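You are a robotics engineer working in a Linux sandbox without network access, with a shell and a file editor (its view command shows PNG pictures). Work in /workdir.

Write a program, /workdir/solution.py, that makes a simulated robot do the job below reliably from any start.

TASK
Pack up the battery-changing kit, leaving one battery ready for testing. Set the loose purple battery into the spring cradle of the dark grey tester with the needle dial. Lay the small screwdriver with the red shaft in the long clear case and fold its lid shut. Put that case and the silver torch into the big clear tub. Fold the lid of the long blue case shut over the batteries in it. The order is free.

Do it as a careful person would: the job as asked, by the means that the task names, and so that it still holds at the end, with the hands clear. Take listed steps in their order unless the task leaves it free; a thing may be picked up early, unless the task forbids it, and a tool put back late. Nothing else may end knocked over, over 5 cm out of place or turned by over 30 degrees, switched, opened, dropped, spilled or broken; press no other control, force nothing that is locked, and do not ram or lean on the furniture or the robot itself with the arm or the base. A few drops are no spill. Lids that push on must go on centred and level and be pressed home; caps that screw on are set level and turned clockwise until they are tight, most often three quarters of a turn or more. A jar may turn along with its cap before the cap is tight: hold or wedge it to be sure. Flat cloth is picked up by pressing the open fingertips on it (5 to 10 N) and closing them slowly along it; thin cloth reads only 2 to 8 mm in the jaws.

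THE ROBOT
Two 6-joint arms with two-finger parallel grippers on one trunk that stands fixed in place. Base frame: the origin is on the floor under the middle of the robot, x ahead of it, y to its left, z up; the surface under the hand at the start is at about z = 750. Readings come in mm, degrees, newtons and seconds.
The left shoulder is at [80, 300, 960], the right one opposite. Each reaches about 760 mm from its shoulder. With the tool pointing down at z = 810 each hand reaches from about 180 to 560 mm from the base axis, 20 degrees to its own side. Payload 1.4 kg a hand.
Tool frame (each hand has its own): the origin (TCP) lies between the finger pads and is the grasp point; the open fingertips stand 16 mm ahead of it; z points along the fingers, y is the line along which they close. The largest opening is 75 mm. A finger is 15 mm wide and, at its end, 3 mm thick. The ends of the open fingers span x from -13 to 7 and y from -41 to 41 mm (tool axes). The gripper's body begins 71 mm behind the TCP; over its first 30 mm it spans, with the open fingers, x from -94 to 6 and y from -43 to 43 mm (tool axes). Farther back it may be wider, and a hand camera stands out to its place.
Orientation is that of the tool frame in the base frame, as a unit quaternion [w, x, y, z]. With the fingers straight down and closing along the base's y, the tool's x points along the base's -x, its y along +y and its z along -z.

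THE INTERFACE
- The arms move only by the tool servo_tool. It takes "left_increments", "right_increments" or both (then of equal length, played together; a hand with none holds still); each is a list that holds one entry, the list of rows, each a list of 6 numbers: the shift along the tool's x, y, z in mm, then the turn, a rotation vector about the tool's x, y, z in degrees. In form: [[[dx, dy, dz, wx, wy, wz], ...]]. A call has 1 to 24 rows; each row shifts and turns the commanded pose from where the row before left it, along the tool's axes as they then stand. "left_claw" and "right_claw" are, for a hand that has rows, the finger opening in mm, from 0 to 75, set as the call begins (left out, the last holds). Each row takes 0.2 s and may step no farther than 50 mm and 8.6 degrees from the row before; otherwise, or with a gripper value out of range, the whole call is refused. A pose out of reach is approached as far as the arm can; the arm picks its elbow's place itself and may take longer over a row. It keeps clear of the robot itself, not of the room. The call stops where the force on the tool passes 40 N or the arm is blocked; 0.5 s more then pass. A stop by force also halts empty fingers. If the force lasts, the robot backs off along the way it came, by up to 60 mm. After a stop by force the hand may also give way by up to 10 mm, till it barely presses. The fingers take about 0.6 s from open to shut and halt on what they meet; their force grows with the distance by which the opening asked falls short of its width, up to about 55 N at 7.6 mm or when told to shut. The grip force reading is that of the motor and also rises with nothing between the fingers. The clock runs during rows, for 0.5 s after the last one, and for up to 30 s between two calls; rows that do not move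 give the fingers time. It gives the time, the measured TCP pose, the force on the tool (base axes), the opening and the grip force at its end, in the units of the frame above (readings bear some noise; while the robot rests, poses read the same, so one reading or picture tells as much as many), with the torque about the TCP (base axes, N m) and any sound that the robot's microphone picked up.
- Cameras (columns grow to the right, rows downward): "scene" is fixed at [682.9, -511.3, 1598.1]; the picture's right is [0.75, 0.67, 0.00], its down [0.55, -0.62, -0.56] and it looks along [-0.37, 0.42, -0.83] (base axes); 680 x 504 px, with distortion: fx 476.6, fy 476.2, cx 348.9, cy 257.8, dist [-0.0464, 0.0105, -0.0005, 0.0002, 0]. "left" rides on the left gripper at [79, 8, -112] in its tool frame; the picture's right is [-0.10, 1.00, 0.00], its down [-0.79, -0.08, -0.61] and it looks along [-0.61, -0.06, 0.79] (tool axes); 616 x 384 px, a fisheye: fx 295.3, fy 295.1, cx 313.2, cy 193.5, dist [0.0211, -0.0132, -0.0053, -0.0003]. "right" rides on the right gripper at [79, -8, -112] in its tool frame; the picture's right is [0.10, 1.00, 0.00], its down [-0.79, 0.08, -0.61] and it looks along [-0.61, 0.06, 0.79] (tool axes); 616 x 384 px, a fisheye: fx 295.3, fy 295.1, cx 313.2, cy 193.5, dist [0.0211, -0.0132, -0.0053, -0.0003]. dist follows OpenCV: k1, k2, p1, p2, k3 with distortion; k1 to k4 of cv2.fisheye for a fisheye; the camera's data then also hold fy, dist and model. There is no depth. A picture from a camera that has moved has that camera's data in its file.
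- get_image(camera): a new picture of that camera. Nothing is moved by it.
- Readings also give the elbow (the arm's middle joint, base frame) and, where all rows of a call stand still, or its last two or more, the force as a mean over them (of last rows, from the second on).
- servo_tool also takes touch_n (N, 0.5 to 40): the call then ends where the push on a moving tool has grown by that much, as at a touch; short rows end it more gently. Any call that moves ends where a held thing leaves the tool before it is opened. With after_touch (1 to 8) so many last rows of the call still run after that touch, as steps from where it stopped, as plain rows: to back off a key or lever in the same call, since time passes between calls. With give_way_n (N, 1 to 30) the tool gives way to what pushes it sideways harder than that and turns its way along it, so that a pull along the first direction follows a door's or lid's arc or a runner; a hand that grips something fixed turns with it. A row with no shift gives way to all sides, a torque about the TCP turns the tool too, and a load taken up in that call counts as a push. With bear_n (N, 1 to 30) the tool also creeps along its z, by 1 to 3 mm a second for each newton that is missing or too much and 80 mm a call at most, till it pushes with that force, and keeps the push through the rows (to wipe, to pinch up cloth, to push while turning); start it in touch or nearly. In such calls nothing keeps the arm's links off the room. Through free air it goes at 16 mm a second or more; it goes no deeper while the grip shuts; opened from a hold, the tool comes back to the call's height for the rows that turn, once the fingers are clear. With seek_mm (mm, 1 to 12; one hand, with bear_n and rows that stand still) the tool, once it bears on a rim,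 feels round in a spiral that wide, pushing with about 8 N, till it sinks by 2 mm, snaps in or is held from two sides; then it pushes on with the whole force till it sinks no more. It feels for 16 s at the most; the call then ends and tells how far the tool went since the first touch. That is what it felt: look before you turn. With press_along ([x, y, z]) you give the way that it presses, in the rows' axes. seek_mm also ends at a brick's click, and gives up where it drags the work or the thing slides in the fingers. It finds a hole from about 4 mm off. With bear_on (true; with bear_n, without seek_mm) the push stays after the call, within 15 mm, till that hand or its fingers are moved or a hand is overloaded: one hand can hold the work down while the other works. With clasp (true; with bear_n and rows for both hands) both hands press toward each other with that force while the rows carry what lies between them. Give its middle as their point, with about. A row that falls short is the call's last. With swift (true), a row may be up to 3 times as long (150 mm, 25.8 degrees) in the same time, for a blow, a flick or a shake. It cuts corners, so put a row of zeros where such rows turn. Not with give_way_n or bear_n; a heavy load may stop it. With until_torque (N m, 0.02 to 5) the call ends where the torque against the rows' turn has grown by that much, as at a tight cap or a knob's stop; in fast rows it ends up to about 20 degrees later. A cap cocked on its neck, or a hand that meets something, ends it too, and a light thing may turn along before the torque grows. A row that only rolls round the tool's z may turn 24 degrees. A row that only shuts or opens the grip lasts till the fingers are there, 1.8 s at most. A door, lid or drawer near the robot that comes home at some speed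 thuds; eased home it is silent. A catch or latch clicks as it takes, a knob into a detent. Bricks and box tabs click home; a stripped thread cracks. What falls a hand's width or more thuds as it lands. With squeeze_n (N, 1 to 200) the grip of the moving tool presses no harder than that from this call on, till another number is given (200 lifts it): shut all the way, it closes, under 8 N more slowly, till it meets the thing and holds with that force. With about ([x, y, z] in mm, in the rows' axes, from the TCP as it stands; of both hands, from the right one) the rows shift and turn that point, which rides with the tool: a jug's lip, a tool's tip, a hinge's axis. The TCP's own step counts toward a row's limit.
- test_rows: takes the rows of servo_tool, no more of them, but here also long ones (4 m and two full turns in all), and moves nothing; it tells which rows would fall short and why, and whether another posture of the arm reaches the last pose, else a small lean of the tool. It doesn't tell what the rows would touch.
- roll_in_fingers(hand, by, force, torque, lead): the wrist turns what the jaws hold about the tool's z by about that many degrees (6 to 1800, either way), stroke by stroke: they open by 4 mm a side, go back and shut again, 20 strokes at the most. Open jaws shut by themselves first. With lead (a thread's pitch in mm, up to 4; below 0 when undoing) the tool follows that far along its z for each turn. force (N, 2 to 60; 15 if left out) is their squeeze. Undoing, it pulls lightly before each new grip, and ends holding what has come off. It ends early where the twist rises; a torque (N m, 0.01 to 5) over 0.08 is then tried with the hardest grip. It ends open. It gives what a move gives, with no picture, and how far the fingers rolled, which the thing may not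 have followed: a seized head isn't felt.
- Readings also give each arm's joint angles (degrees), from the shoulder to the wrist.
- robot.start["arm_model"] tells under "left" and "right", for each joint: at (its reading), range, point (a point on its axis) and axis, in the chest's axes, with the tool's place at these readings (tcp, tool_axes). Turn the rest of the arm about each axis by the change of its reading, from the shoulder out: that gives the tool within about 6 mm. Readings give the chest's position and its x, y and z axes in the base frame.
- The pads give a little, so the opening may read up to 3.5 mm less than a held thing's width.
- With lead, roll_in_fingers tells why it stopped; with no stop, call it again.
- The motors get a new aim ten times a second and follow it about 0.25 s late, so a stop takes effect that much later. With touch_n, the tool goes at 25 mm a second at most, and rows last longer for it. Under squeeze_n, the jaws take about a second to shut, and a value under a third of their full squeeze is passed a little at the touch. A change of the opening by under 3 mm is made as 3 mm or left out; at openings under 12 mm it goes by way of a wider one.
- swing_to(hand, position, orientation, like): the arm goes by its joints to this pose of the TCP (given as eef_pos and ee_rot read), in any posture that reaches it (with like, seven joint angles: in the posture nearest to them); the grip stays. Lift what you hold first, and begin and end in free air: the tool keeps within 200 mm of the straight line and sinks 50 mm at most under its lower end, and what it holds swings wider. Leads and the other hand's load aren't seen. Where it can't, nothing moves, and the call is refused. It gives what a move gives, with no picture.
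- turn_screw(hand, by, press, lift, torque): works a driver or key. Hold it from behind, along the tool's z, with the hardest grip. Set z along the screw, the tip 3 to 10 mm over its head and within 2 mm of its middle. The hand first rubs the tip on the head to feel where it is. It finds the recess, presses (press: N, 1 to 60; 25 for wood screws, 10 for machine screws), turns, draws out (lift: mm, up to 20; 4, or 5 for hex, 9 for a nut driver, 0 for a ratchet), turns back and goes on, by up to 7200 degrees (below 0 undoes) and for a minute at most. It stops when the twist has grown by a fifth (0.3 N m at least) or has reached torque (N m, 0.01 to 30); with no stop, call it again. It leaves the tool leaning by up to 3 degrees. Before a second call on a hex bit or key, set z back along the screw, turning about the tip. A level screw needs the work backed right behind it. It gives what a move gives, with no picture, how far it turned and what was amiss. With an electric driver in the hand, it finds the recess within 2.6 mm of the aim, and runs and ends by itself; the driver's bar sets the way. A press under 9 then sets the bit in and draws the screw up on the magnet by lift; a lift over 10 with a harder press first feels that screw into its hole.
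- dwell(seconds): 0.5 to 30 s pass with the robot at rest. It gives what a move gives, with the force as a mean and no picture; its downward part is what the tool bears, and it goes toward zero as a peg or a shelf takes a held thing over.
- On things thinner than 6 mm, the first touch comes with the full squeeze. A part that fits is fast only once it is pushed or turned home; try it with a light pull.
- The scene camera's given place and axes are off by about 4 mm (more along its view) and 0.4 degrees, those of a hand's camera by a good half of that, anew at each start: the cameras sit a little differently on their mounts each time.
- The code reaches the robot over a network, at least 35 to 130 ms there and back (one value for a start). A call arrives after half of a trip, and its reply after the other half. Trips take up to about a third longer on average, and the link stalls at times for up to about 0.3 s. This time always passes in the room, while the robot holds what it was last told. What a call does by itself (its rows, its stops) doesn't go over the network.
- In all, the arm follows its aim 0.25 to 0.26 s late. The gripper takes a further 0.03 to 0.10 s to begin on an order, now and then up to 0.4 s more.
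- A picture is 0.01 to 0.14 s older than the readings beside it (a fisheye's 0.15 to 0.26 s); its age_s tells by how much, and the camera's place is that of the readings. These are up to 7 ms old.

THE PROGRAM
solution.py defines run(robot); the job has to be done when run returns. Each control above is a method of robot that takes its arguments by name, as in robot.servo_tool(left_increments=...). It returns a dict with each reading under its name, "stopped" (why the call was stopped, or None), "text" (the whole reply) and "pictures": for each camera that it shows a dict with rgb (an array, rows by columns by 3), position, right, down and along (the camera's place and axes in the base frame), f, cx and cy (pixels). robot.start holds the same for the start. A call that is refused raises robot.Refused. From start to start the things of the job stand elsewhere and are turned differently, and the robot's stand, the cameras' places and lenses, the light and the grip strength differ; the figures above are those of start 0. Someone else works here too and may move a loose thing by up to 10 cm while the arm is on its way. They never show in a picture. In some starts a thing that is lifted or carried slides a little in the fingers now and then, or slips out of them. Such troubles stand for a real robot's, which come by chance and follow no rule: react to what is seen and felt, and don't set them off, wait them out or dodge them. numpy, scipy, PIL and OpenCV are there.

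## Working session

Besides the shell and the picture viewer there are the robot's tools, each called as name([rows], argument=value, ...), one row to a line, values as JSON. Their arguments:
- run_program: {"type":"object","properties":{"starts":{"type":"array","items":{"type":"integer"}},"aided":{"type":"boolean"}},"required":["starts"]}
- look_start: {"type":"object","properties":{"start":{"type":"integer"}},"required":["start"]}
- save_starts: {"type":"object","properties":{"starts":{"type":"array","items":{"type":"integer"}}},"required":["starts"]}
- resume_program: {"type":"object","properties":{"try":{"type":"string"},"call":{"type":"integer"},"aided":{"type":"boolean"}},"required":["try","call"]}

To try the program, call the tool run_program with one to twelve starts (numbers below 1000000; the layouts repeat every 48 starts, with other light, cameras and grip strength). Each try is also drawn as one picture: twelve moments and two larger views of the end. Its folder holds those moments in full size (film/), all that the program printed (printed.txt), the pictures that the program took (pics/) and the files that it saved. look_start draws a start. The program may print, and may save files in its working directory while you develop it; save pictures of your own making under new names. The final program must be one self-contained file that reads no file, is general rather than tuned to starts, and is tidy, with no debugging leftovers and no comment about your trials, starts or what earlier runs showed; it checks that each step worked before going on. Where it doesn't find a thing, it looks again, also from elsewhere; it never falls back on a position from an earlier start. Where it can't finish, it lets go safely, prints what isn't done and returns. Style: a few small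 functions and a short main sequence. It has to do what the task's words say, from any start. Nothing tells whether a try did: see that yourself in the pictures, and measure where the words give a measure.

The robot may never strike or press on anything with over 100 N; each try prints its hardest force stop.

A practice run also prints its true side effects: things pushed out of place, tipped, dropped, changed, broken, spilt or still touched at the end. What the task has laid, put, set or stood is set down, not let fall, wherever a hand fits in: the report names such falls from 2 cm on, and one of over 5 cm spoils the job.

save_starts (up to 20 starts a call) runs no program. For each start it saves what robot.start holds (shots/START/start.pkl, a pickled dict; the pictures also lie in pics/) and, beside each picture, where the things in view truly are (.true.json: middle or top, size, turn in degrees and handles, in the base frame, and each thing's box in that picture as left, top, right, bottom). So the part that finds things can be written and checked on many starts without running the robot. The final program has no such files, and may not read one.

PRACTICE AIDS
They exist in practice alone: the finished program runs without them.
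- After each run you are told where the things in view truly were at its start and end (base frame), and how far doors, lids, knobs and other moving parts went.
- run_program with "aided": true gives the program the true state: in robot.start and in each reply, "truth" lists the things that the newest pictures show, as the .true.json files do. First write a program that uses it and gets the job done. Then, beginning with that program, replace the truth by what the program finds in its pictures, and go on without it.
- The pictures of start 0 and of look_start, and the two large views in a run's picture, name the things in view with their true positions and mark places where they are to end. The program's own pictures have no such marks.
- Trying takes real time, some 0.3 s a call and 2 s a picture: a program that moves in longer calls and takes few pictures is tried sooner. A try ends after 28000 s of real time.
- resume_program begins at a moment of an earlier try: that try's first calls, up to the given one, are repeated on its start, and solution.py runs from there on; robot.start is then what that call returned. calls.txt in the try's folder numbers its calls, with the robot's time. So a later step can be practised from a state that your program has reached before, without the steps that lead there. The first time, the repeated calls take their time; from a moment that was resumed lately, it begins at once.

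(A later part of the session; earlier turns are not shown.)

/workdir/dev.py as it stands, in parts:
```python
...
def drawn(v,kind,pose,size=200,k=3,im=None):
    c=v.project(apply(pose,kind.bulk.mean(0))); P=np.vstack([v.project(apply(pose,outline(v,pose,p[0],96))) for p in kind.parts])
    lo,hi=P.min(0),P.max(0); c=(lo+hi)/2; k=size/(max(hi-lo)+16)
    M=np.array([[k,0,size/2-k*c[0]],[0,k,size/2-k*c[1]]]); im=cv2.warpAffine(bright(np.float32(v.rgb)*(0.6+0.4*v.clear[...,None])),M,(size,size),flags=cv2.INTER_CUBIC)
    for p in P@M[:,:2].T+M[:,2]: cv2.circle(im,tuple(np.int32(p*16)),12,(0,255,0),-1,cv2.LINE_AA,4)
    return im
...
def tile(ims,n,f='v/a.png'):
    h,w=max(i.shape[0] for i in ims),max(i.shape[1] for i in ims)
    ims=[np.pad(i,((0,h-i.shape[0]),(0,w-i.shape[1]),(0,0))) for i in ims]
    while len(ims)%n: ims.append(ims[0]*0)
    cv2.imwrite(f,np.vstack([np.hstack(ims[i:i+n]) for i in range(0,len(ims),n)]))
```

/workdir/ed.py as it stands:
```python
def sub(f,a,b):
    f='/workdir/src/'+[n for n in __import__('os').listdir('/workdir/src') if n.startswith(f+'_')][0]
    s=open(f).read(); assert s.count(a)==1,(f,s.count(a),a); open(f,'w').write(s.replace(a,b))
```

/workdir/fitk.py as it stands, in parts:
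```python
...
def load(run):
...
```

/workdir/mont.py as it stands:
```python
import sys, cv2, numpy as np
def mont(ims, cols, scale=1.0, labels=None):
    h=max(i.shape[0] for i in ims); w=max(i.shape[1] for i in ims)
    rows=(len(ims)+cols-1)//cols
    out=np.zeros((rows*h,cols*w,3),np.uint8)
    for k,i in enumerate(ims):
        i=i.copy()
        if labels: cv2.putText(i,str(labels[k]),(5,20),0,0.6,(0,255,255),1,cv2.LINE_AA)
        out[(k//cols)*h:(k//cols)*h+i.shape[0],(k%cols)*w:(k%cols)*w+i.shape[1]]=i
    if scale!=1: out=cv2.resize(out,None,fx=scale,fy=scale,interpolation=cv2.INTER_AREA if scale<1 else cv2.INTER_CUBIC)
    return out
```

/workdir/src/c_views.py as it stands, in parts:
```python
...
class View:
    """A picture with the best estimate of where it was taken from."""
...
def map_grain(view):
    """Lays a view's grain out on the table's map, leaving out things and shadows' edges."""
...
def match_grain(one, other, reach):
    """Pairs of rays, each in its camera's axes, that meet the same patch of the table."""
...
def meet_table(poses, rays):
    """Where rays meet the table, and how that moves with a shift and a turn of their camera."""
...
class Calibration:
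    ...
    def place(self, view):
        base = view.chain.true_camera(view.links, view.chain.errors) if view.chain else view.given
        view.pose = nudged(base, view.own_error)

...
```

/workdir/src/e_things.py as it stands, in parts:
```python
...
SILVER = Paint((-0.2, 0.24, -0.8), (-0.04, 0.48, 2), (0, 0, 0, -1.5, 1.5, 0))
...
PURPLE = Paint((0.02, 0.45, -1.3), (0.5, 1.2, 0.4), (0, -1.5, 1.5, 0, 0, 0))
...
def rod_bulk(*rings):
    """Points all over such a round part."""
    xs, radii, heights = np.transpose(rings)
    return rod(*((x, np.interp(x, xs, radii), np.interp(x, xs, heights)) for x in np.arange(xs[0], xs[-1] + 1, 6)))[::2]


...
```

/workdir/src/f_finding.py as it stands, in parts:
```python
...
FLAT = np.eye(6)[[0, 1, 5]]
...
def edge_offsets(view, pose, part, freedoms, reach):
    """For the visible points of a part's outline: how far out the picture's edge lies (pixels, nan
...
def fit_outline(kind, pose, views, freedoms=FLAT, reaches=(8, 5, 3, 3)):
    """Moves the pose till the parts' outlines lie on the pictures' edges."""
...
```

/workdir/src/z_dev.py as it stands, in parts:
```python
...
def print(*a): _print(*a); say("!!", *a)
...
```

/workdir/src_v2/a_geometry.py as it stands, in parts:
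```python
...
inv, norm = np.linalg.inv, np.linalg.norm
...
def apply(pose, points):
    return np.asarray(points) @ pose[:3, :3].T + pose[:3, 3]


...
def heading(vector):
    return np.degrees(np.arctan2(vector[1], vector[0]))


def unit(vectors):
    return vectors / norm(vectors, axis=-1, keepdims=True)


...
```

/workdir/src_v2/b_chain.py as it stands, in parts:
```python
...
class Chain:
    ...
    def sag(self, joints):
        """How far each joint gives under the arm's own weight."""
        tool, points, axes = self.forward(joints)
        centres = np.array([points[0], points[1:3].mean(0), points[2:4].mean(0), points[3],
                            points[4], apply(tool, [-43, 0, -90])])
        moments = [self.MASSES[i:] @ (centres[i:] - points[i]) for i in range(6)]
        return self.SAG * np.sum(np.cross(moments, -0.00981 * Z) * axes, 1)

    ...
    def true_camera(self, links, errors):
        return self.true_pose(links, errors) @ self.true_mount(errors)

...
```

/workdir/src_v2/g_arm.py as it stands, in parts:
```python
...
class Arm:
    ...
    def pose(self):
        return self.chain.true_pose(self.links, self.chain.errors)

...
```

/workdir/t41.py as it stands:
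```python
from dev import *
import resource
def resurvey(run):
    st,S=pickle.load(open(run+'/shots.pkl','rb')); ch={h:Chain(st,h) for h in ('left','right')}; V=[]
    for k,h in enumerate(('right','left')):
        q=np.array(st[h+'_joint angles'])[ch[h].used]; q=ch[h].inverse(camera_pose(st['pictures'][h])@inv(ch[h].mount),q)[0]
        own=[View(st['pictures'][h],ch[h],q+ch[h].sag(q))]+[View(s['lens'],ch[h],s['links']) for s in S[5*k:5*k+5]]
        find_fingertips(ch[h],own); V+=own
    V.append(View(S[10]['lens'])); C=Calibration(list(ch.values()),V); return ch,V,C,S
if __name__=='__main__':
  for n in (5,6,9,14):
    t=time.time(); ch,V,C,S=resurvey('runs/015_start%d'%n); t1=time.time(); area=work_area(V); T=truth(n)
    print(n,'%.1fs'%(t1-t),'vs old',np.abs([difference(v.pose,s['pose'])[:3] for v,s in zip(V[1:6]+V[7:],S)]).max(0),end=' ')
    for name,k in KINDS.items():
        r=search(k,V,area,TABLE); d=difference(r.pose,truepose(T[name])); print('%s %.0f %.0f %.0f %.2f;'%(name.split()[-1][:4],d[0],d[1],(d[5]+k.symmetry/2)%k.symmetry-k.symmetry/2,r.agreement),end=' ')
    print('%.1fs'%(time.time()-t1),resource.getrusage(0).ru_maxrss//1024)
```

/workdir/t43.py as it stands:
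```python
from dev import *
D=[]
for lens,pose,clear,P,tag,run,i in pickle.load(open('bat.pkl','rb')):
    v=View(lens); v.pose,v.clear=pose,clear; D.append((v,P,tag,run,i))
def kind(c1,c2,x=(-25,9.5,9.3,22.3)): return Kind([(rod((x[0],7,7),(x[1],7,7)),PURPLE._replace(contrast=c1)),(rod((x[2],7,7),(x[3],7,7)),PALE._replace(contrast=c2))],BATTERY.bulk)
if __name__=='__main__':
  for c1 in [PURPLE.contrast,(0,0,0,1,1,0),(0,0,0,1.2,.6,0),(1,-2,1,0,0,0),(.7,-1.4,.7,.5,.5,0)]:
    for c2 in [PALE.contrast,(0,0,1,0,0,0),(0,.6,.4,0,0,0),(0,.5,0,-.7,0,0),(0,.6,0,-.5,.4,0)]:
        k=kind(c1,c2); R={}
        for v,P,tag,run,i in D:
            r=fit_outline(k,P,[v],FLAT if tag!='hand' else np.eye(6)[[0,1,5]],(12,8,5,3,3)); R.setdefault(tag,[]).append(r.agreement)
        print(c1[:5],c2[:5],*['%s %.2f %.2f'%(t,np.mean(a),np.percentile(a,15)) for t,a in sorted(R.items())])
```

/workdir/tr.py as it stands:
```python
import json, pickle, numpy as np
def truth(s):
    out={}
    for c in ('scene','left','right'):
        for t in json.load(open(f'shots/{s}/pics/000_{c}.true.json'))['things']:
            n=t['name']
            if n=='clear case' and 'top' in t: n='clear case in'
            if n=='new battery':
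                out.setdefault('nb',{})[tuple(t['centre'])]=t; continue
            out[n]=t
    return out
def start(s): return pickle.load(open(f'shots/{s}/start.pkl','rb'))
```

```bash
cd /workdir; for s in 14 9; do grep -n -B1 -A1 -E "tub>" runs/016_start$s/log.txt | cut -c1-200 | head -12; tail -1 runs/016_start$s/log.txt; done
cat > t45.py <<'E'
from dev import *
from t41 import resurvey
for n in (14,9):
    run='runs/016_start%d'%n
    ch,V,C,S=resurvey(run); rec=pickle.load(open(run+'/rec.pkl','rb'))
    for side in ('left','right'):
        R=[r for r in rec if r[0]==side]; k=ch[side]; ref=None
        for _,tag,i,q,aim in R:
            v=View(S[i]['lens'],k,q+k.sag(q)); C.place(v); map_grain(v); v.q=q
            if ref is None: ref=v; q0=q; continue
            rays=match_grain(v.grain,ref.grain,12)
            if len(rays)<8: print(tag,'few'); continue
            tgt=meet_table(np.array([ref.pose]*len(rays)),rays[:,1])[0]
            def res(d): 
                P=k.true_camera(v.links+d,k.errors); return np.r_[(meet_table(np.array([P]*len(rays)),rays[:,0])[0]-tgt).ravel(),d*0.5]
            f=least_squares(res,np.zeros(6),loss='soft_l1',f_scale=0.4)
            j=int(tag[1])-1
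            print(n,side[0],'%-10s'%tag,'dq %6.2f lag %5.2f'%((q-q0)[j],(aim-q)[j]),'link-motor',f.x,len(rays),'%.2f'%np.median(abs(f.fun)))
E
python3 t45.py
```

```text
4-  #6 t9.2 r (456.1 -160.4 946.7) z [ 18.7 -10.4 -97.7] F [1.1 0.  1.5] gap 74.9 0.0 
5:  #8 t11.9 r (492.1 -317.0 933.3) z [ 28.5   1.2 -95.9] F [5.  0.4 1.7] gap 74.9 0.1 tub>566,-194,808,-179/116
6-  #10 t15.9 r (313.9 -370.5 953.0) z [-10.5  15.6 -98.2] F [ 2.9 -1.   0.8] gap 74.9 0.1 
end t 156.3 cpu 10.852576698 MB 272
22-== exp t 40.3 call 25
23:  #26 t53.6 l (521.9 196.6 915.7) z [ 37.1  -8.9 -92.4] F [-5.1  1.3 -0.1] gap 75.0 0.0 tub>455,124,808,176/116
24-  #28 t56.0 l (519.4 181.1 916.5) z [ 37.2 -10.  -92.3] F [-5.7  1.6 -1.1] gap 75.0 0.1 
end t 164.7 cpu 10.471889095 MB 274
14 l J1 2/6     dq   1.88 lag  0.18 link-motor [-0.08  0.02  0.22 -0.29  0.23  0.11] 79 0.26
14 l J1 -0.25/1 dq   1.73 lag  0.09 link-motor [ 0.11 -0.06  0.2  -0.17  0.28  0.15] 65 0.26
14 l J1 -0.25/1 dq   1.58 lag -0.02 link-motor [ 0.25 -0.22  0.59 -0.49  0.3   0.14] 72 0.28
14 l J1 -0.25/1 dq   1.40 lag -0.09 link-motor [ 0.29  0.01 -0.02  0.11  0.27  0.16] 71 0.35
14 l J1 -0.25/1 dq   1.13 lag -0.06 link-motor [ 0.23 -0.14  0.35 -0.28  0.22  0.06] 78 0.28
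14 l J1 -0.25/1 dq   0.83 lag -0.02 link-motor [ 0.2   0.19 -0.45  0.39  0.18  0.13] 78 0.25
14 l J1 -0.25/1 dq   0.78 lag -0.22 link-motor [ 0.2  -0.22  0.55 -0.39  0.16  0.05] 80 0.24
14 l J1 0.25/1  dq   0.86 lag -0.05 link-motor [-0.03  0.21 -0.51  0.49 -0.16 -0.05] 85 0.30
14 l J1 0.25/1  dq   1.03 lag  0.04 link-motor [ 0.01  0.26 -0.39  0.25  0.19  0.11] 74 0.29
14 l J1 0.25/1  dq   1.11 lag  0.20 link-motor [-0.2  -0.06  0.24 -0.22  0.03 -0.14] 85 0.28
14 l J1 0.25/1  dq   1.30 lag  0.26 link-motor [-0.09 -0.08  0.35 -0.34  0.26  0.08] 79 0.22
14 l J1 0.25/1  dq   1.57 lag  0.24 link-motor [-0.06  0.01 -0.06  0.13  0.21  0.04] 77 0.29
14 l J1 0.25/1  dq   1.82 lag  0.24 link-motor [-0.11 -0.17  0.5  -0.39  0.19  0.06] 76 0.29
14 l J1 -2/6    dq   0.20 lag -0.13 link-motor [ 0.14  0.07  0.02 -0.08  0.03  0.  ] 83 0.23
14 l J1 -6/2    dq  -5.99 lag  0.05 link-motor [ 0.1  -0.08  0.48 -0.48  0.16  0.1 ] 63 0.27
14 l J1 6/2     dq  -0.03 lag  0.10 link-motor [-0.08  0.06 -0.07  0.04 -0.04 -0.05] 84 0.22
14 l J1 -3/1    dq  -2.75 lag -0.18 link-motor [-0.06 -0.19  0.44 -0.26 -0.22 -0.23] 74 0.23
14 l J1 3/1     dq  -0.07 lag  0.13 link-motor [-0.18 -0.05  0.17 -0.1  -0.1  -0.1 ] 81 0.29
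14 l J1 -10/8   dq  -9.70 lag -0.24 link-motor [ 0.2  -0.1   0.41 -0.3   0.14  0.11] 56 0.26
14 l J1 10/8    dq  -0.17 lag  0.24 link-motor [-0.09 -0.11  0.47 -0.42  0.18  0.05] 81 0.22
14 l J2 -2.5    dq  -0.79 lag -1.08 link-motor [-0.11 -0.08  0.51 -0.41  0.14  0.08] 85 0.26
14 l J2 2.5     dq  -0.26 lag  0.89 link-motor [-0.09 -0.13  0.29 -0.27  0.03 -0.1 ] 87 0.29
14 l J2 -1.5    dq  -0.25 lag -0.62 link-motor [-0.12  0.03  0.3  -0.27 -0.   -0.03] 82 0.25
14 l J2 1.5     dq  -0.20 lag  0.83 link-motor [-0.07  0.09 -0.1   0.02  0.12  0.05] 77 0.21
14 l J3 -2.5    dq  -2.35 lag -0.30 link-motor [-0.15 -0.28  0.73 -0.62  0.04 -0.1 ] 71 0.29
14 l J3 2.5     dq   0.42 lag -0.56 link-motor [-0.18  0.07 -0.07  0.09 -0.04 -0.02] 87 0.29
14 l J3 -1.5    dq  -1.58 lag -0.07 link-motor [ 0.   -0.1   0.27 -0.21  0.17  0.04] 75 0.26
14 l J3 1.5     dq   0.47 lag -0.61 link-motor [-0.12  0.15 -0.15  0.07 -0.05 -0.08] 81 0.29
14 l J4 -3      dq  -3.20 lag -0.02 link-motor [-0.13 -0.13  0.28 -0.14 -0.02 -0.06] 73 0.25
14 l J4 3       dq  -0.67 lag  0.46 link-motor [ 0.05  0.09 -0.    0.01  0.16  0.03] 84 0.25
14 l J4 -1.5    dq  -1.47 lag -0.24 link-motor [ 0.05 -0.03  0.21 -0.22  0.28  0.13] 83 0.24
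14 l J4 1.5     dq  -0.55 lag  0.34 link-motor [-0.15 -0.02  0.19 -0.16 -0.06 -0.11] 80 0.23
14 l J5 -3      dq  -2.49 lag -0.33 link-motor [ 0.06  0.    0.28 -0.3   0.36  0.15] 76 0.30
14 l J5 3       dq  -0.47 lag  0.65 link-motor [ 0.09  0.07  0.01 -0.06  0.11  0.11] 82 0.27
14 l J5 -1.5    dq  -1.19 lag -0.13 link-motor [-0.07 -0.02  0.19 -0.15 -0.   -0.09] 78 0.28
14 l J5 1.5     dq  -0.35 lag  0.54 link-motor [-0.07  0.06 -0.09  0.12 -0.13 -0.11] 80 0.26
14 l J6 -3      dq  -2.53 lag -0.40 link-motor [ 0.05 -0.1   0.2  -0.08 -0.05 -0.06] 81 0.28
14 l J6 3       dq  -0.00 lag  0.07 link-motor [ 0.07  0.1  -0.21  0.25  0.12  0.07] 86 0.32
14 l J6 -1.5    dq  -0.85 lag -0.58 link-motor [-0.07 -0.11  0.16  0.01 -0.09 -0.06] 84 0.27
14 l J6 1.5     dq  -0.06 lag  0.13 link-motor [ 0.03  0.17 -0.22  0.16  0.07  0.05] 83 0.31
14 r J1 2/6     dq   1.80 lag  0.18 link-motor [ 0.28 -0.11  0.24 -0.14  0.44  0.47] 17 0.33
14 r J1 -0.25/1 dq   1.65 lag  0.08 link-motor [ 0.61 -1.27  2.81 -1.98  0.58  0.63] 20 0.47
14 r J1 -0.25/1 dq   1.56 lag -0.08 link-motor [ 0.02  0.03  0.46 -0.73 -0.24 -0.29] 17 0.46
14 r J1 -0.25/1 dq   1.40 lag -0.17 link-motor [ 0.38 -0.31  0.53 -0.13  0.37  0.45] 18 0.34
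14 r J1 -0.25/1 dq   1.25 lag -0.28 link-motor [ 0.55 -0.23  0.47 -0.23  0.43  0.51] 17 0.33
14 r J1 -0.25/1 dq   0.97 lag -0.24 link-motor [ 0.24  0.28 -0.43  0.18  0.03  0.01] 14 0.22
14 r J1 -0.25/1 dq   0.70 lag -0.22 link-motor [-0.15  0.46 -0.63  0.18 -0.37 -0.56] 15 0.37
14 r J1 0.25/1  dq   0.78 lag -0.05 link-motor [-0.1  -0.01  0.08 -0.04 -0.11 -0.25] 15 0.45
14 r J1 0.25/1  dq   0.96 lag  0.02 link-motor [-0.56  0.18 -0.26  0.13 -0.45 -0.68] 15 0.28
14 r J1 0.25/1  dq   1.02 lag  0.21 link-motor [-0.2  -0.3   0.62 -0.33 -0.07 -0.14] 15 0.34
14 r J1 0.25/1  dq   1.28 lag  0.20 link-motor [-0.5  -0.12  0.62 -0.69 -0.46 -0.62] 15 0.39
14 r J1 0.25/1  dq   1.60 lag  0.12 link-motor [ 0.14 -0.24  0.65 -0.54  0.24  0.24] 16 0.25
14 r J1 0.25/1  dq   1.75 lag  0.23 link-motor [ 0.13 -0.23  0.58 -0.43  0.29  0.27] 16 0.46
14 r J1 -2/6    dq   0.17 lag -0.19 link-motor [-0.08  0.44 -0.78  0.44 -0.27 -0.39] 14 0.18
J1 -6/2 few
14 r J1 6/2     dq  -0.07 lag  0.05 link-motor [ 0.13 -0.23  0.64 -0.52  0.07  0.14] 14 0.26
14 r J1 -3/1    dq  -2.92 lag -0.10 link-motor [-0.08 -0.67  1.51 -1.13 -0.26 -0.28] 13 0.36
14 r J1 3/1     dq  -0.05 lag  0.03 link-motor [-0.23 -0.23  0.47 -0.22 -0.08 -0.18] 14 0.23
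J1 -10/8 few
14 r J1 10/8    dq  -0.16 lag  0.14 link-motor [ 0.82  0.96 -1.86  1.32  0.95  1.06] 14 0.50
9 l J1 2/6     dq   1.78 lag  0.17 link-motor [-0.13  0.01  0.04 -0.1   0.03  0.01] 27 0.20
9 l J1 -0.25/1 dq   1.68 lag  0.02 link-motor [ 0.09  0.18 -0.41  0.29  0.12  0.18] 24 0.15
9 l J1 -0.25/1 dq   1.57 lag -0.12 link-motor [ 0.15  0.06 -0.15  0.11  0.05  0.05] 27 0.18
9 l J1 -0.25/1 dq   1.44 lag -0.24 link-motor [ 0.34  0.01 -0.08  0.1   0.18  0.18] 25 0.17
9 l J1 -0.25/1 dq   1.22 lag -0.27 link-motor [ 0.23 -0.03  0.1  -0.11  0.11  0.06] 29 0.19
9 l J1 -0.25/1 dq   0.98 lag -0.28 link-motor [ 0.19 -0.14  0.31 -0.25  0.02 -0.01] 31 0.22
9 l J1 -0.25/1 dq   0.76 lag -0.31 link-motor [ 0.2  -0.04  0.1  -0.09  0.05  0.06] 30 0.17
9 l J1 0.25/1  dq   0.84 lag -0.14 link-motor [ 0.06 -0.08  0.24 -0.23  0.   -0.03] 34 0.22
9 l J1 0.25/1  dq   0.97 lag -0.02 link-motor [ 0.03 -0.01  0.08 -0.13  0.1   0.05] 33 0.17
9 l J1 0.25/1  dq   1.11 lag  0.09 link-motor [-0.13  0.    0.1  -0.16  0.04  0.01] 31 0.23
9 l J1 0.25/1  dq   1.31 lag  0.14 link-motor [ 0.17  0.13 -0.32  0.24  0.29  0.36] 29 0.22
9 l J1 0.25/1  dq   1.58 lag  0.12 link-motor [ 0.03  0.1  -0.27  0.21  0.1   0.13] 24 0.23
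9 l J1 0.25/1  dq   1.78 lag  0.17 link-motor [-0.05  0.22 -0.47  0.31  0.07  0.15] 27 0.20
9 l J1 -2/6    dq   0.27 lag -0.32 link-motor [ 0.25 -0.   -0.13  0.16  0.03  0.08] 33 0.28
9 l J1 -6/2    dq  -5.98 lag -0.07 link-motor [ 0.06 -0.08  0.26 -0.29  0.01 -0.09] 28 0.18
9 l J1 6/2     dq   0.05 lag -0.10 link-motor [ 0.08  0.07 -0.25  0.22  0.05  0.08] 31 0.15
9 l J1 -3/1    dq  -2.75 lag -0.30 link-motor [ 0.17 -0.03  0.21 -0.27  0.01 -0.04] 33 0.14
9 l J1 3/1     dq  -0.09 lag  0.04 link-motor [-0.04  0.12 -0.22  0.11  0.    0.06] 34 0.17
9 l J1 -10/8   dq  -9.74 lag -0.31 link-motor [ 0.17  0.08 -0.2   0.17  0.04 -0.01] 30 0.20
9 l J1 10/8    dq  -0.24 lag  0.19 link-motor [-0.    0.14 -0.14 -0.02  0.18  0.16] 31 0.12
9 l J2 -2.5    dq  -0.91 lag -0.75 link-motor [-0.08  0.16 -0.31  0.24  0.06  0.04] 38 0.21
9 l J2 2.5     dq   0.28 lag  0.56 link-motor [-0.13 -0.1   0.22 -0.17 -0.   -0.07] 32 0.22
9 l J2 -1.5    dq   0.09 lag -0.75 link-motor [-0.06  0.1  -0.07  0.01  0.05  0.02] 33 0.17
9 l J2 1.5     dq   0.23 lag  0.60 link-motor [ 0.08  0.05 -0.23  0.26  0.09  0.13] 34 0.17
9 l J3 -2.5    dq  -2.81 lag -0.75 link-motor [ 0.01  0.01  0.   -0.02  0.05 -0.01] 34 0.19
9 l J3 2.5     dq  -1.68 lag  0.63 link-motor [ 0.12  0.14 -0.3   0.15  0.22  0.2 ] 35 0.21
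9 l J3 -1.5    dq  -2.25 lag -0.31 link-motor [-0.08  0.09 -0.08 -0.    0.05 -0.02] 35 0.20
9 l J3 1.5     dq  -0.69 lag -0.37 link-motor [ 0.01  0.01  0.07 -0.13  0.03 -0.03] 35 0.13
9 l J4 -3      dq  -2.73 lag  0.05 link-motor [-0.08 -0.11  0.28 -0.29 -0.05 -0.14] 31 0.21
9 l J4 3       dq  -0.18 lag  0.51 link-motor [ 0.05 -0.11  0.15 -0.09  0.09  0.04] 33 0.20
9 l J4 -1.5    dq  -0.94 lag -0.23 link-motor [-0.06 -0.17  0.2  -0.03 -0.09 -0.14] 31 0.19
9 l J4 1.5     dq   0.22 lag  0.11 link-motor [ 0.11 -0.04  0.    0.04  0.11  0.1 ] 33 0.11
9 l J5 -3      dq  -2.55 lag -0.52 link-motor [-0.   -0.04  0.04 -0.01  0.12 -0.  ] 27 0.14
9 l J5 3       dq  -0.54 lag  0.47 link-motor [ 0.   -0.05  0.28 -0.31 -0.03 -0.06] 33 0.28
9 l J5 -1.5    dq  -1.24 lag -0.34 link-motor [ 0.15  0.09 -0.24  0.22  0.25  0.15] 32 0.24
9 l J5 1.5     dq  -0.53 lag  0.46 link-motor [ 0.13  0.03 -0.09  0.1   0.07  0.11] 31 0.16
9 l J6 -3      dq  -2.58 lag -0.14 link-motor [-0.01  0.12 -0.09 -0.06 -0.    0.03] 31 0.21
9 l J6 3       dq  -0.16 lag  0.45 link-motor [-0.01 -0.26  0.6  -0.45 -0.02 -0.13] 33 0.18
9 l J6 -1.5    dq  -1.07 lag -0.15 link-motor [ 0.04 -0.06  0.08 -0.01 -0.01 -0.05] 34 0.18
9 l J6 1.5     dq  -0.03 lag  0.31 link-motor [ 0.13  0.05 -0.06  0.01  0.12  0.07] 30 0.15
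9 r J1 2/6     dq   1.95 lag  0.22 link-motor [-0.06  0.   -0.1   0.17  0.07  0.07] 125 0.13
9 r J1 -0.25/1 dq   1.86 lag  0.05 link-motor [ 0.02  0.03 -0.11  0.15  0.05  0.08] 123 0.13
9 r J1 -0.25/1 dq   1.68 lag -0.02 link-motor [ 0.25  0.02 -0.16  0.2   0.11  0.15] 125 0.15
9 r J1 -0.25/1 dq   1.61 lag -0.19 link-motor [ 0.28  0.01 -0.17  0.22  0.06  0.09] 126 0.16
9 r J1 -0.25/1 dq   1.43 lag -0.26 link-motor [ 0.2   0.   -0.1   0.15 -0.    0.02] 125 0.15
9 r J1 -0.25/1 dq   1.14 lag -0.22 link-motor [ 0.25 -0.06  0.07 -0.06  0.06  0.04] 125 0.15
9 r J1 -0.25/1 dq   0.85 lag -0.19 link-motor [ 0.21 -0.04  0.03  0.03  0.03  0.03] 128 0.17
9 r J1 0.25/1  dq   0.95 lag -0.03 link-motor [ 0.11 -0.06  0.14 -0.11 -0.   -0.05] 128 0.16
9 r J1 0.25/1  dq   1.11 lag  0.05 link-motor [-0.02 -0.03  0.05  0.01  0.03  0.02] 126 0.13
9 r J1 0.25/1  dq   1.23 lag  0.18 link-motor [-0.1  -0.03  0.04 -0.    0.06  0.02] 126 0.13
9 r J1 0.25/1  dq   1.41 lag  0.26 link-motor [-0.1   0.02  0.01 -0.02  0.04 -0.01] 122 0.13
9 r J1 0.25/1  dq   1.66 lag  0.26 link-motor [-0.12 -0.04  0.03  0.04  0.02 -0.  ] 124 0.12
9 r J1 0.25/1  dq   1.94 lag  0.23 link-motor [-0.09 -0.03 -0.06  0.13  0.03  0.06] 121 0.17
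9 r J1 -2/6    dq   0.47 lag -0.30 link-motor [ 0.23 -0.05  0.21 -0.22  0.03  0.06] 128 0.18
9 r J1 -6/2    dq  -5.82 lag -0.01 link-motor [ 0.23 -0.01  0.08 -0.08  0.02  0.01] 119 0.17
9 r J1 6/2     dq  -0.10 lag  0.26 link-motor [-0.01 -0.03  0.1  -0.06  0.06  0.11] 126 0.16
9 r J1 -3/1    dq  -2.69 lag -0.15 link-motor [ 0.25  0.02  0.02 -0.04  0.02  0.03] 121 0.14
9 r J1 3/1     dq  -0.05 lag  0.21 link-motor [-0.07 -0.05  0.09 -0.02  0.05  0.04] 129 0.15
9 r J1 -10/8   dq  -9.49 lag -0.34 link-motor [ 0.3  -0.02  0.09 -0.05  0.07  0.09] 113 0.15
9 r J1 10/8    dq  -0.07 lag  0.24 link-motor [-0.06 -0.03  0.03  0.04  0.06  0.03] 125 0.12
```

```bash
cd /workdir; cat > t46.py <<'E'
from dev import *
from t41 import resurvey
for n in (14,9):
    run='runs/016_start%d'%n
    ch,V,C,S=resurvey(run); rec=pickle.load(open(run+'/rec.pkl','rb'))
    for side in ('left','right'):
        R=[r for r in rec if r[0]==side]; k=ch[side]; D=[]; ref=None
        for _,tag,i,q,aim in R:
            v=View(S[i]['lens'],k,q+k.sag(q)); C.place(v); map_grain(v)
            if ref is None: ref=v; continue
            D.append((q,aim,v.links,match_grain(v.grain,ref.grain,12),tag))
        def res(p,per=False):
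            P=p[:6]; link=D[0][0]-np.sign(D[0][1]-D[0][0])*abs(P); out=[]
            refpose=k.true_camera(ref.links+p[6:12],k.errors)
            for q,aim,links,rays,tag in D:
                link=np.clip(link,q-abs(P),q+abs(P))
                if len(rays)<8: continue
                C1=k.true_camera(links+(link-q)*np.sign(P),k.errors)
                out.append((meet_table(np.array([C1]*len(rays)),rays[:,0])[0]-meet_table(np.array([refpose]*len(rays)),rays[:,1])[0]))
            if per: return out
            return np.r_[np.concatenate(out).ravel(),p*3]
        f=least_squares(res,np.r_[.15,.05,.05,.05,.05,.05,np.zeros(6)],loss='soft_l1',f_scale=0.4)
        m=np.array([np.median(o,0) for o in res(f.x,True)])
        print(n,side,'P',f.x[:6],'mean shift rms',np.sqrt((m**2).mean(0)),'max',abs(m).max(0))
        print('   ',m[:,0].round(1)); print('   ',m[:,1].round(1))
E
python3 t46.py
```

```text
14 left P [ 0.11  0.01 -0.   -0.01  0.04  0.02] mean shift rms [0.39 0.54] max [1.11 0.95]
    [-0.3 -0.1 -0.1  0.2 -0.4 -0.5  0.2  0.1 -0.1 -0.5 -0.3 -0.2  0.1 -0.2  0.3 -0.2  0.1  0.1  0.6  0.3  1.  -0.8  1.1 -0.5 -0.4  0.3 -0.5 -0.1  0.2  0.2 -0.4  0.   0.3  0.   0.2  0.2  0.1  0.   0.5
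  0.2]
    [-0.9 -0.9 -0.2  0.  -0.  -0.1 -0.1  0.1  0.  -0.5 -0.7 -0.7 -0.5  0.6 -0.5  0.8 -0.6  0.2  0.5 -0.2 -0.4  0.4  0.2  0.1 -0.1 -0.4 -0.6 -0.2 -0.5 -0.4 -0.5 -0.3  0.2  0.8  0.7  1.   0.9  0.7  0.8
  0.9]
14 right P [ 0.13  0.01  0.02 -0.01 -0.01  0.01] mean shift rms [0.28 0.59] max [0.57 1.62]
    [-0.2  0.4 -0.2 -0.3  0.1 -0.2  0.1 -0.2  0.   0.6 -0.4 -0.3 -0.1  0.3  0.2 -0.4  0.2  0.2]
    [-0.5  0.1  0.1  0.3 -0.3 -0.9  0.   0.6  0.7  0.5  0.3 -0.1  0.7 -0.4 -1.6  0.2  0.6 -0.4]
9 left P [ 0.12  0.01  0.01 -0.    0.03  0.01] mean shift rms [0.22 0.39] max [0.45 1.09]
    [-0.3 -0.2 -0.1  0.1 -0.1  0.   0.3  0.1 -0.3 -0.1 -0.1 -0.1 -0.1 -0.1 -0.2 -0.4 -0.2 -0.   0.3  0.   0.2 -0.1  0.5  0.2  0.1 -0.4  0.1 -0.2 -0.4 -0.4  0.  -0.  -0.2  0.3  0.1  0.4  0.2  0.4  0.2
 -0.1]
    [-0.6 -0.4 -0.4  0.4 -0.2  0.1  0.1 -0.1 -0.  -0.3  0.4  0.3  0.1  0.4 -1.1  0.9  0.2  0.6 -0.1  0.2 -0.6 -0.5 -0.1 -0.1 -0.2  0.   0.   0.5 -0.  -0.   0.3  0.6 -0.3  0.3 -0.3  0.4 -0.2  0.2 -0.1
  0.5]
9 right P [ 0.16  0.01  0.02  0.   -0.02  0.01] mean shift rms [0.17 0.24] max [0.35 0.43]
    [ 0.3  0.   0.  -0.  -0.1 -0.4 -0.2  0.1  0.  -0.2 -0.2 -0.2 -0.2  0.   0.1  0.2 -0.1  0.2  0.3  0.1]
    [ 0.  -0.2 -0.3 -0.3  0.  -0.1  0.4  0.1 -0.1  0.4  0.2  0.1  0.   0.   0.3 -0.4 -0.3  0.1 -0.4  0.1]
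```

```bash
cd /workdir; cat > t47.py <<'E'
from t43 import *
k=kind(PURPLE.contrast,(0,0,1,0,0,0)); ims=[]
for v,P,tag,run,i in D:
    if tag in('hand','cradle'):
        r=fit_outline(k,P,[v],FLAT,(12,8,5,3,3)); im=drawn(v,k,r.pose,260); cv2.putText(im,'%s %d %.2f'%(run[-7:],i,r.agreement),(2,14),0,0.45,(0,255,255),1)
        cv2.putText(im,str((inv(P)@r.pose)[:3,3].round(1)),(2,250),0,0.45,(0,255,255),1); ims.append(im)
tile(ims[:28],7)
E
python3 t47.py
```

```text
(no output)
```

View /workdir/v/a.png

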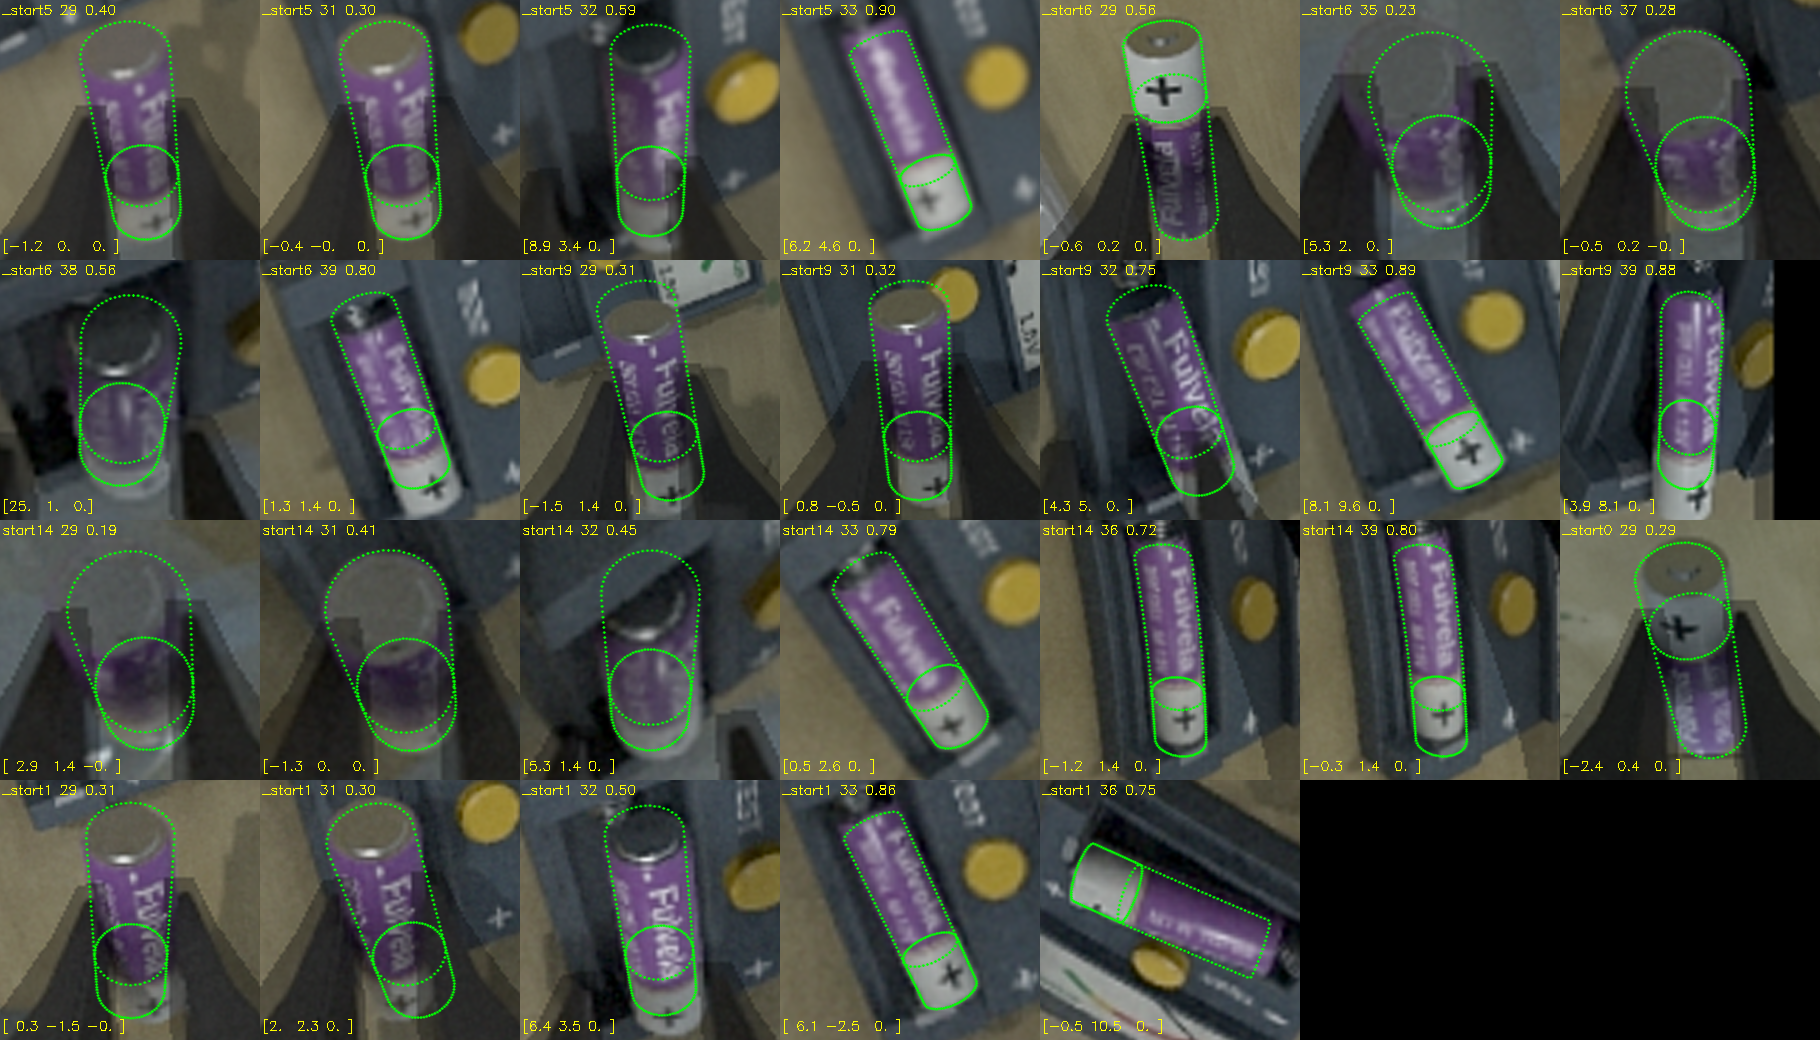

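```bash
cd /workdir; rm -rf src_v3; cp -r src src_v3
cat > e5.py <<'E'
from ed import sub
sub('b','''PLAY = np.array([0.1, 0.04, 0, 0, 0.05, 0.04])      # degrees that a link trails its motor''','''PLAY = np.array([0.145, 0.01, 0, 0, 0.04, 0.02])    # degrees that a joint trails its reading''')
sub('b',"links are the motors' angles with sag and play added","links are the motors' angles with the sag added")
# sleeves
sub('e','''    marks: list = None      # level patches of paint to spot it by, where its parts won't do
''','''    marks: list = None      # level patches of paint to spot it by, where its parts won't do
    sleeved: bool = False   # whether its parts are round bands whose paint leaves their ends bare
''')
sub('e','''PALE = SILVER._replace(contrast=(-1.5, 0, 1.5, 0, 0, 0))''','''PALE = SILVER._replace(contrast=(0, 0, 1, 0, 0, 0))''')
sub('e','''               rod_bulk((-24, 7, 7), (24, 7, 7)))''','''               rod_bulk((-24, 7, 7), (24, 7, 7)), sleeved=True)''')
sub('f','''def outline(view, pose, corners, count=64):
    """Points, in the thing's frame, that go round a convex part as the view sees it."""
    rays = apply(pose, corners) - view.pose[:3, 3]
    along = rays.mean(0) / norm(rays.mean(0))
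    across = np.linalg.svd(along[None])[2][1:]
    flat = 1000 * rays @ across.T / (rays @ along)[:, None]
    order = cv2.convexHull(np.float32(flat), returnPoints=False).ravel()
''','''def sleeve_rim(eye, corners):
    """Points that go round the side which a round band along x turns to the eye."""
    middle, (length, _, width) = corners.mean(0), np.ptp(corners, axis=0)
    toward = (eye - middle)[1:]
    around = np.radians(heading(toward)) + np.arccos(min(width / 2 / norm(toward), 0.9)) * np.linspace(-1, 1, 13)
    arc = middle + width / 2 * np.c_[0 * around, np.cos(around), np.sin(around)]
    return np.vstack([arc + length / 2 * X, arc[::-1] - length / 2 * X])


def outline(view, pose, corners, sleeved, count=64):
    """Points, in the thing's frame, that go round a part as the view sees it."""
    eye = apply(inv(pose), view.pose[:3, 3])
    corners = sleeve_rim(eye, corners) if sleeved else corners
    rays = corners - eye
    along = unit(rays.mean(0))
    flat = 1000 * rays @ np.linalg.svd(along[None])[2][1:].T / (rays @ along)[:, None]
    order = np.arange(len(flat)) if sleeved else cv2.convexHull(np.float32(flat), returnPoints=False).ravel()
''')
sub('f','''def edge_offsets(view, pose, part, freedoms, reach):
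    """For the visible points of a part's outline''','''def edge_offsets(view, pose, points, paint, freedoms, reach):
    """For the visible points of an outline''')
sub('f','''    points = outline(view, pose, part[0])
''','')
sub('f','@ part[1].contrast','@ paint.contrast')
sub('f','''        found = [edge_offsets(view, pose, part, freedoms, reach) for view in views for part in kind.parts]''',
'''        found = [edge_offsets(view, pose, outline(view, pose, corners, kind.sleeved), paint, freedoms, reach)
                 for view in views for corners, paint in kind.parts]''')
sub('f','''FLAT = np.eye(6)[[0, 1, 5]]
''','''FLAT = np.eye(6)[[0, 1, 5]]         # the freedoms of a thing that lies on a known floor
LOOSE = np.eye(6)[[0, 1, 2, 4, 5]]  # those of one that may lie at any height and tilt
''')
E
python3 e5.py; sed -i 's/outline(v,pose,p\[0\],96)/outline(v,pose,p[0],kind.sleeved,96)/' dev.py
sed -i 's/,BATTERY.bulk)$/,BATTERY.bulk,sleeved=True)/' t43.py
cat > t48.py <<'E'
from t43 import *
for x in [(-25,9.5,9.3,22.3),(-24.3,9.5,9.5,22.3),(-23.5,9.5,9.5,22.8),(-24,10,10,23),(-24.5,10,10,23),(-24.5,9,9,23),(-24.5,10.5,10.5,23)]:
  for c2 in [(0,0,1,0,0,0),(0,.6,.4,0,0,0),(0,1,0,0,0,0)]:
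    k=kind(PURPLE.contrast,c2,x); R={}
    for v,P,tag,run,i in D:
        r=fit_outline(k,P,[v],FLAT,(12,8,5,3,3)); R.setdefault(tag,[]).append(r.agreement)
    print(x,c2[:3],*['%s %.2f %.2f'%(t,np.mean(a),np.percentile(a,15)) for t,a in sorted(R.items())])
E
python3 t48.py
```

```text
(-25, 9.5, 9.3, 22.3) (0, 0, 1) cradle 0.69 0.57 hand 0.44 0.32 table 0.78 0.71
(-25, 9.5, 9.3, 22.3) (0, 0.6, 0.4) cradle 0.70 0.57 hand 0.44 0.35 table 0.77 0.71
(-25, 9.5, 9.3, 22.3) (0, 1, 0) cradle 0.72 0.60 hand 0.44 0.35 table 0.79 0.71
(-24.3, 9.5, 9.5, 22.3) (0, 0, 1) cradle 0.68 0.55 hand 0.43 0.31 table 0.75 0.71
(-24.3, 9.5, 9.5, 22.3) (0, 0.6, 0.4) cradle 0.70 0.57 hand 0.42 0.31 table 0.76 0.73
(-24.3, 9.5, 9.5, 22.3) (0, 1, 0) cradle 0.71 0.61 hand 0.42 0.32 table 0.76 0.71
(-23.5, 9.5, 9.5, 22.8) (0, 0, 1) cradle 0.68 0.59 hand 0.40 0.32 table 0.77 0.72
(-23.5, 9.5, 9.5, 22.8) (0, 0.6, 0.4) cradle 0.71 0.59 hand 0.41 0.32 table 0.77 0.75
(-23.5, 9.5, 9.5, 22.8) (0, 1, 0) cradle 0.71 0.58 hand 0.42 0.32 table 0.79 0.77
(-24, 10, 10, 23) (0, 0, 1) cradle 0.69 0.58 hand 0.44 0.32 table 0.77 0.73
(-24, 10, 10, 23) (0, 0.6, 0.4) cradle 0.71 0.57 hand 0.43 0.34 table 0.76 0.72
(-24, 10, 10, 23) (0, 1, 0) cradle 0.73 0.59 hand 0.43 0.33 table 0.77 0.73
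(-24.5, 10, 10, 23) (0, 0, 1) cradle 0.70 0.58 hand 0.46 0.34 table 0.79 0.71
(-24.5, 10, 10, 23) (0, 0.6, 0.4) cradle 0.72 0.61 hand 0.45 0.36 table 0.79 0.71
(-24.5, 10, 10, 23) (0, 1, 0) cradle 0.74 0.63 hand 0.44 0.34 table 0.80 0.71
(-24.5, 9, 9, 23) (0, 0, 1) cradle 0.68 0.58 hand 0.46 0.33 table 0.80 0.73
(-24.5, 9, 9, 23) (0, 0.6, 0.4) cradle 0.72 0.60 hand 0.46 0.36 table 0.81 0.73
(-24.5, 9, 9, 23) (0, 1, 0) cradle 0.72 0.61 hand 0.46 0.34 table 0.83 0.73
(-24.5, 10.5, 10.5, 23) (0, 0, 1) cradle 0.70 0.61 hand 0.45 0.34 table 0.76 0.66
(-24.5, 10.5, 10.5, 23) (0, 0.6, 0.4) cradle 0.71 0.60 hand 0.44 0.34 table 0.76 0.73
(-24.5, 10.5, 10.5, 23) (0, 1, 0) cradle 0.72 0.66 hand 0.43 0.34 table 0.77 0.74
```

```bash
cd /workdir; sed -i 's/^k=kind(.*); ims/k=kind(PURPLE.contrast,(0,1,0,0,0,0),(-24.5,9.5,9.5,23)); ims/; s/in(.hand.,.cradle.)/in ("table","cradle")/; s/ims\[:28\]/ims[:35]/; s/,260)/,230)/; s/(2,250)/(2,222)/' t47.py; python3 t47.py
```

```text
(no output)
```

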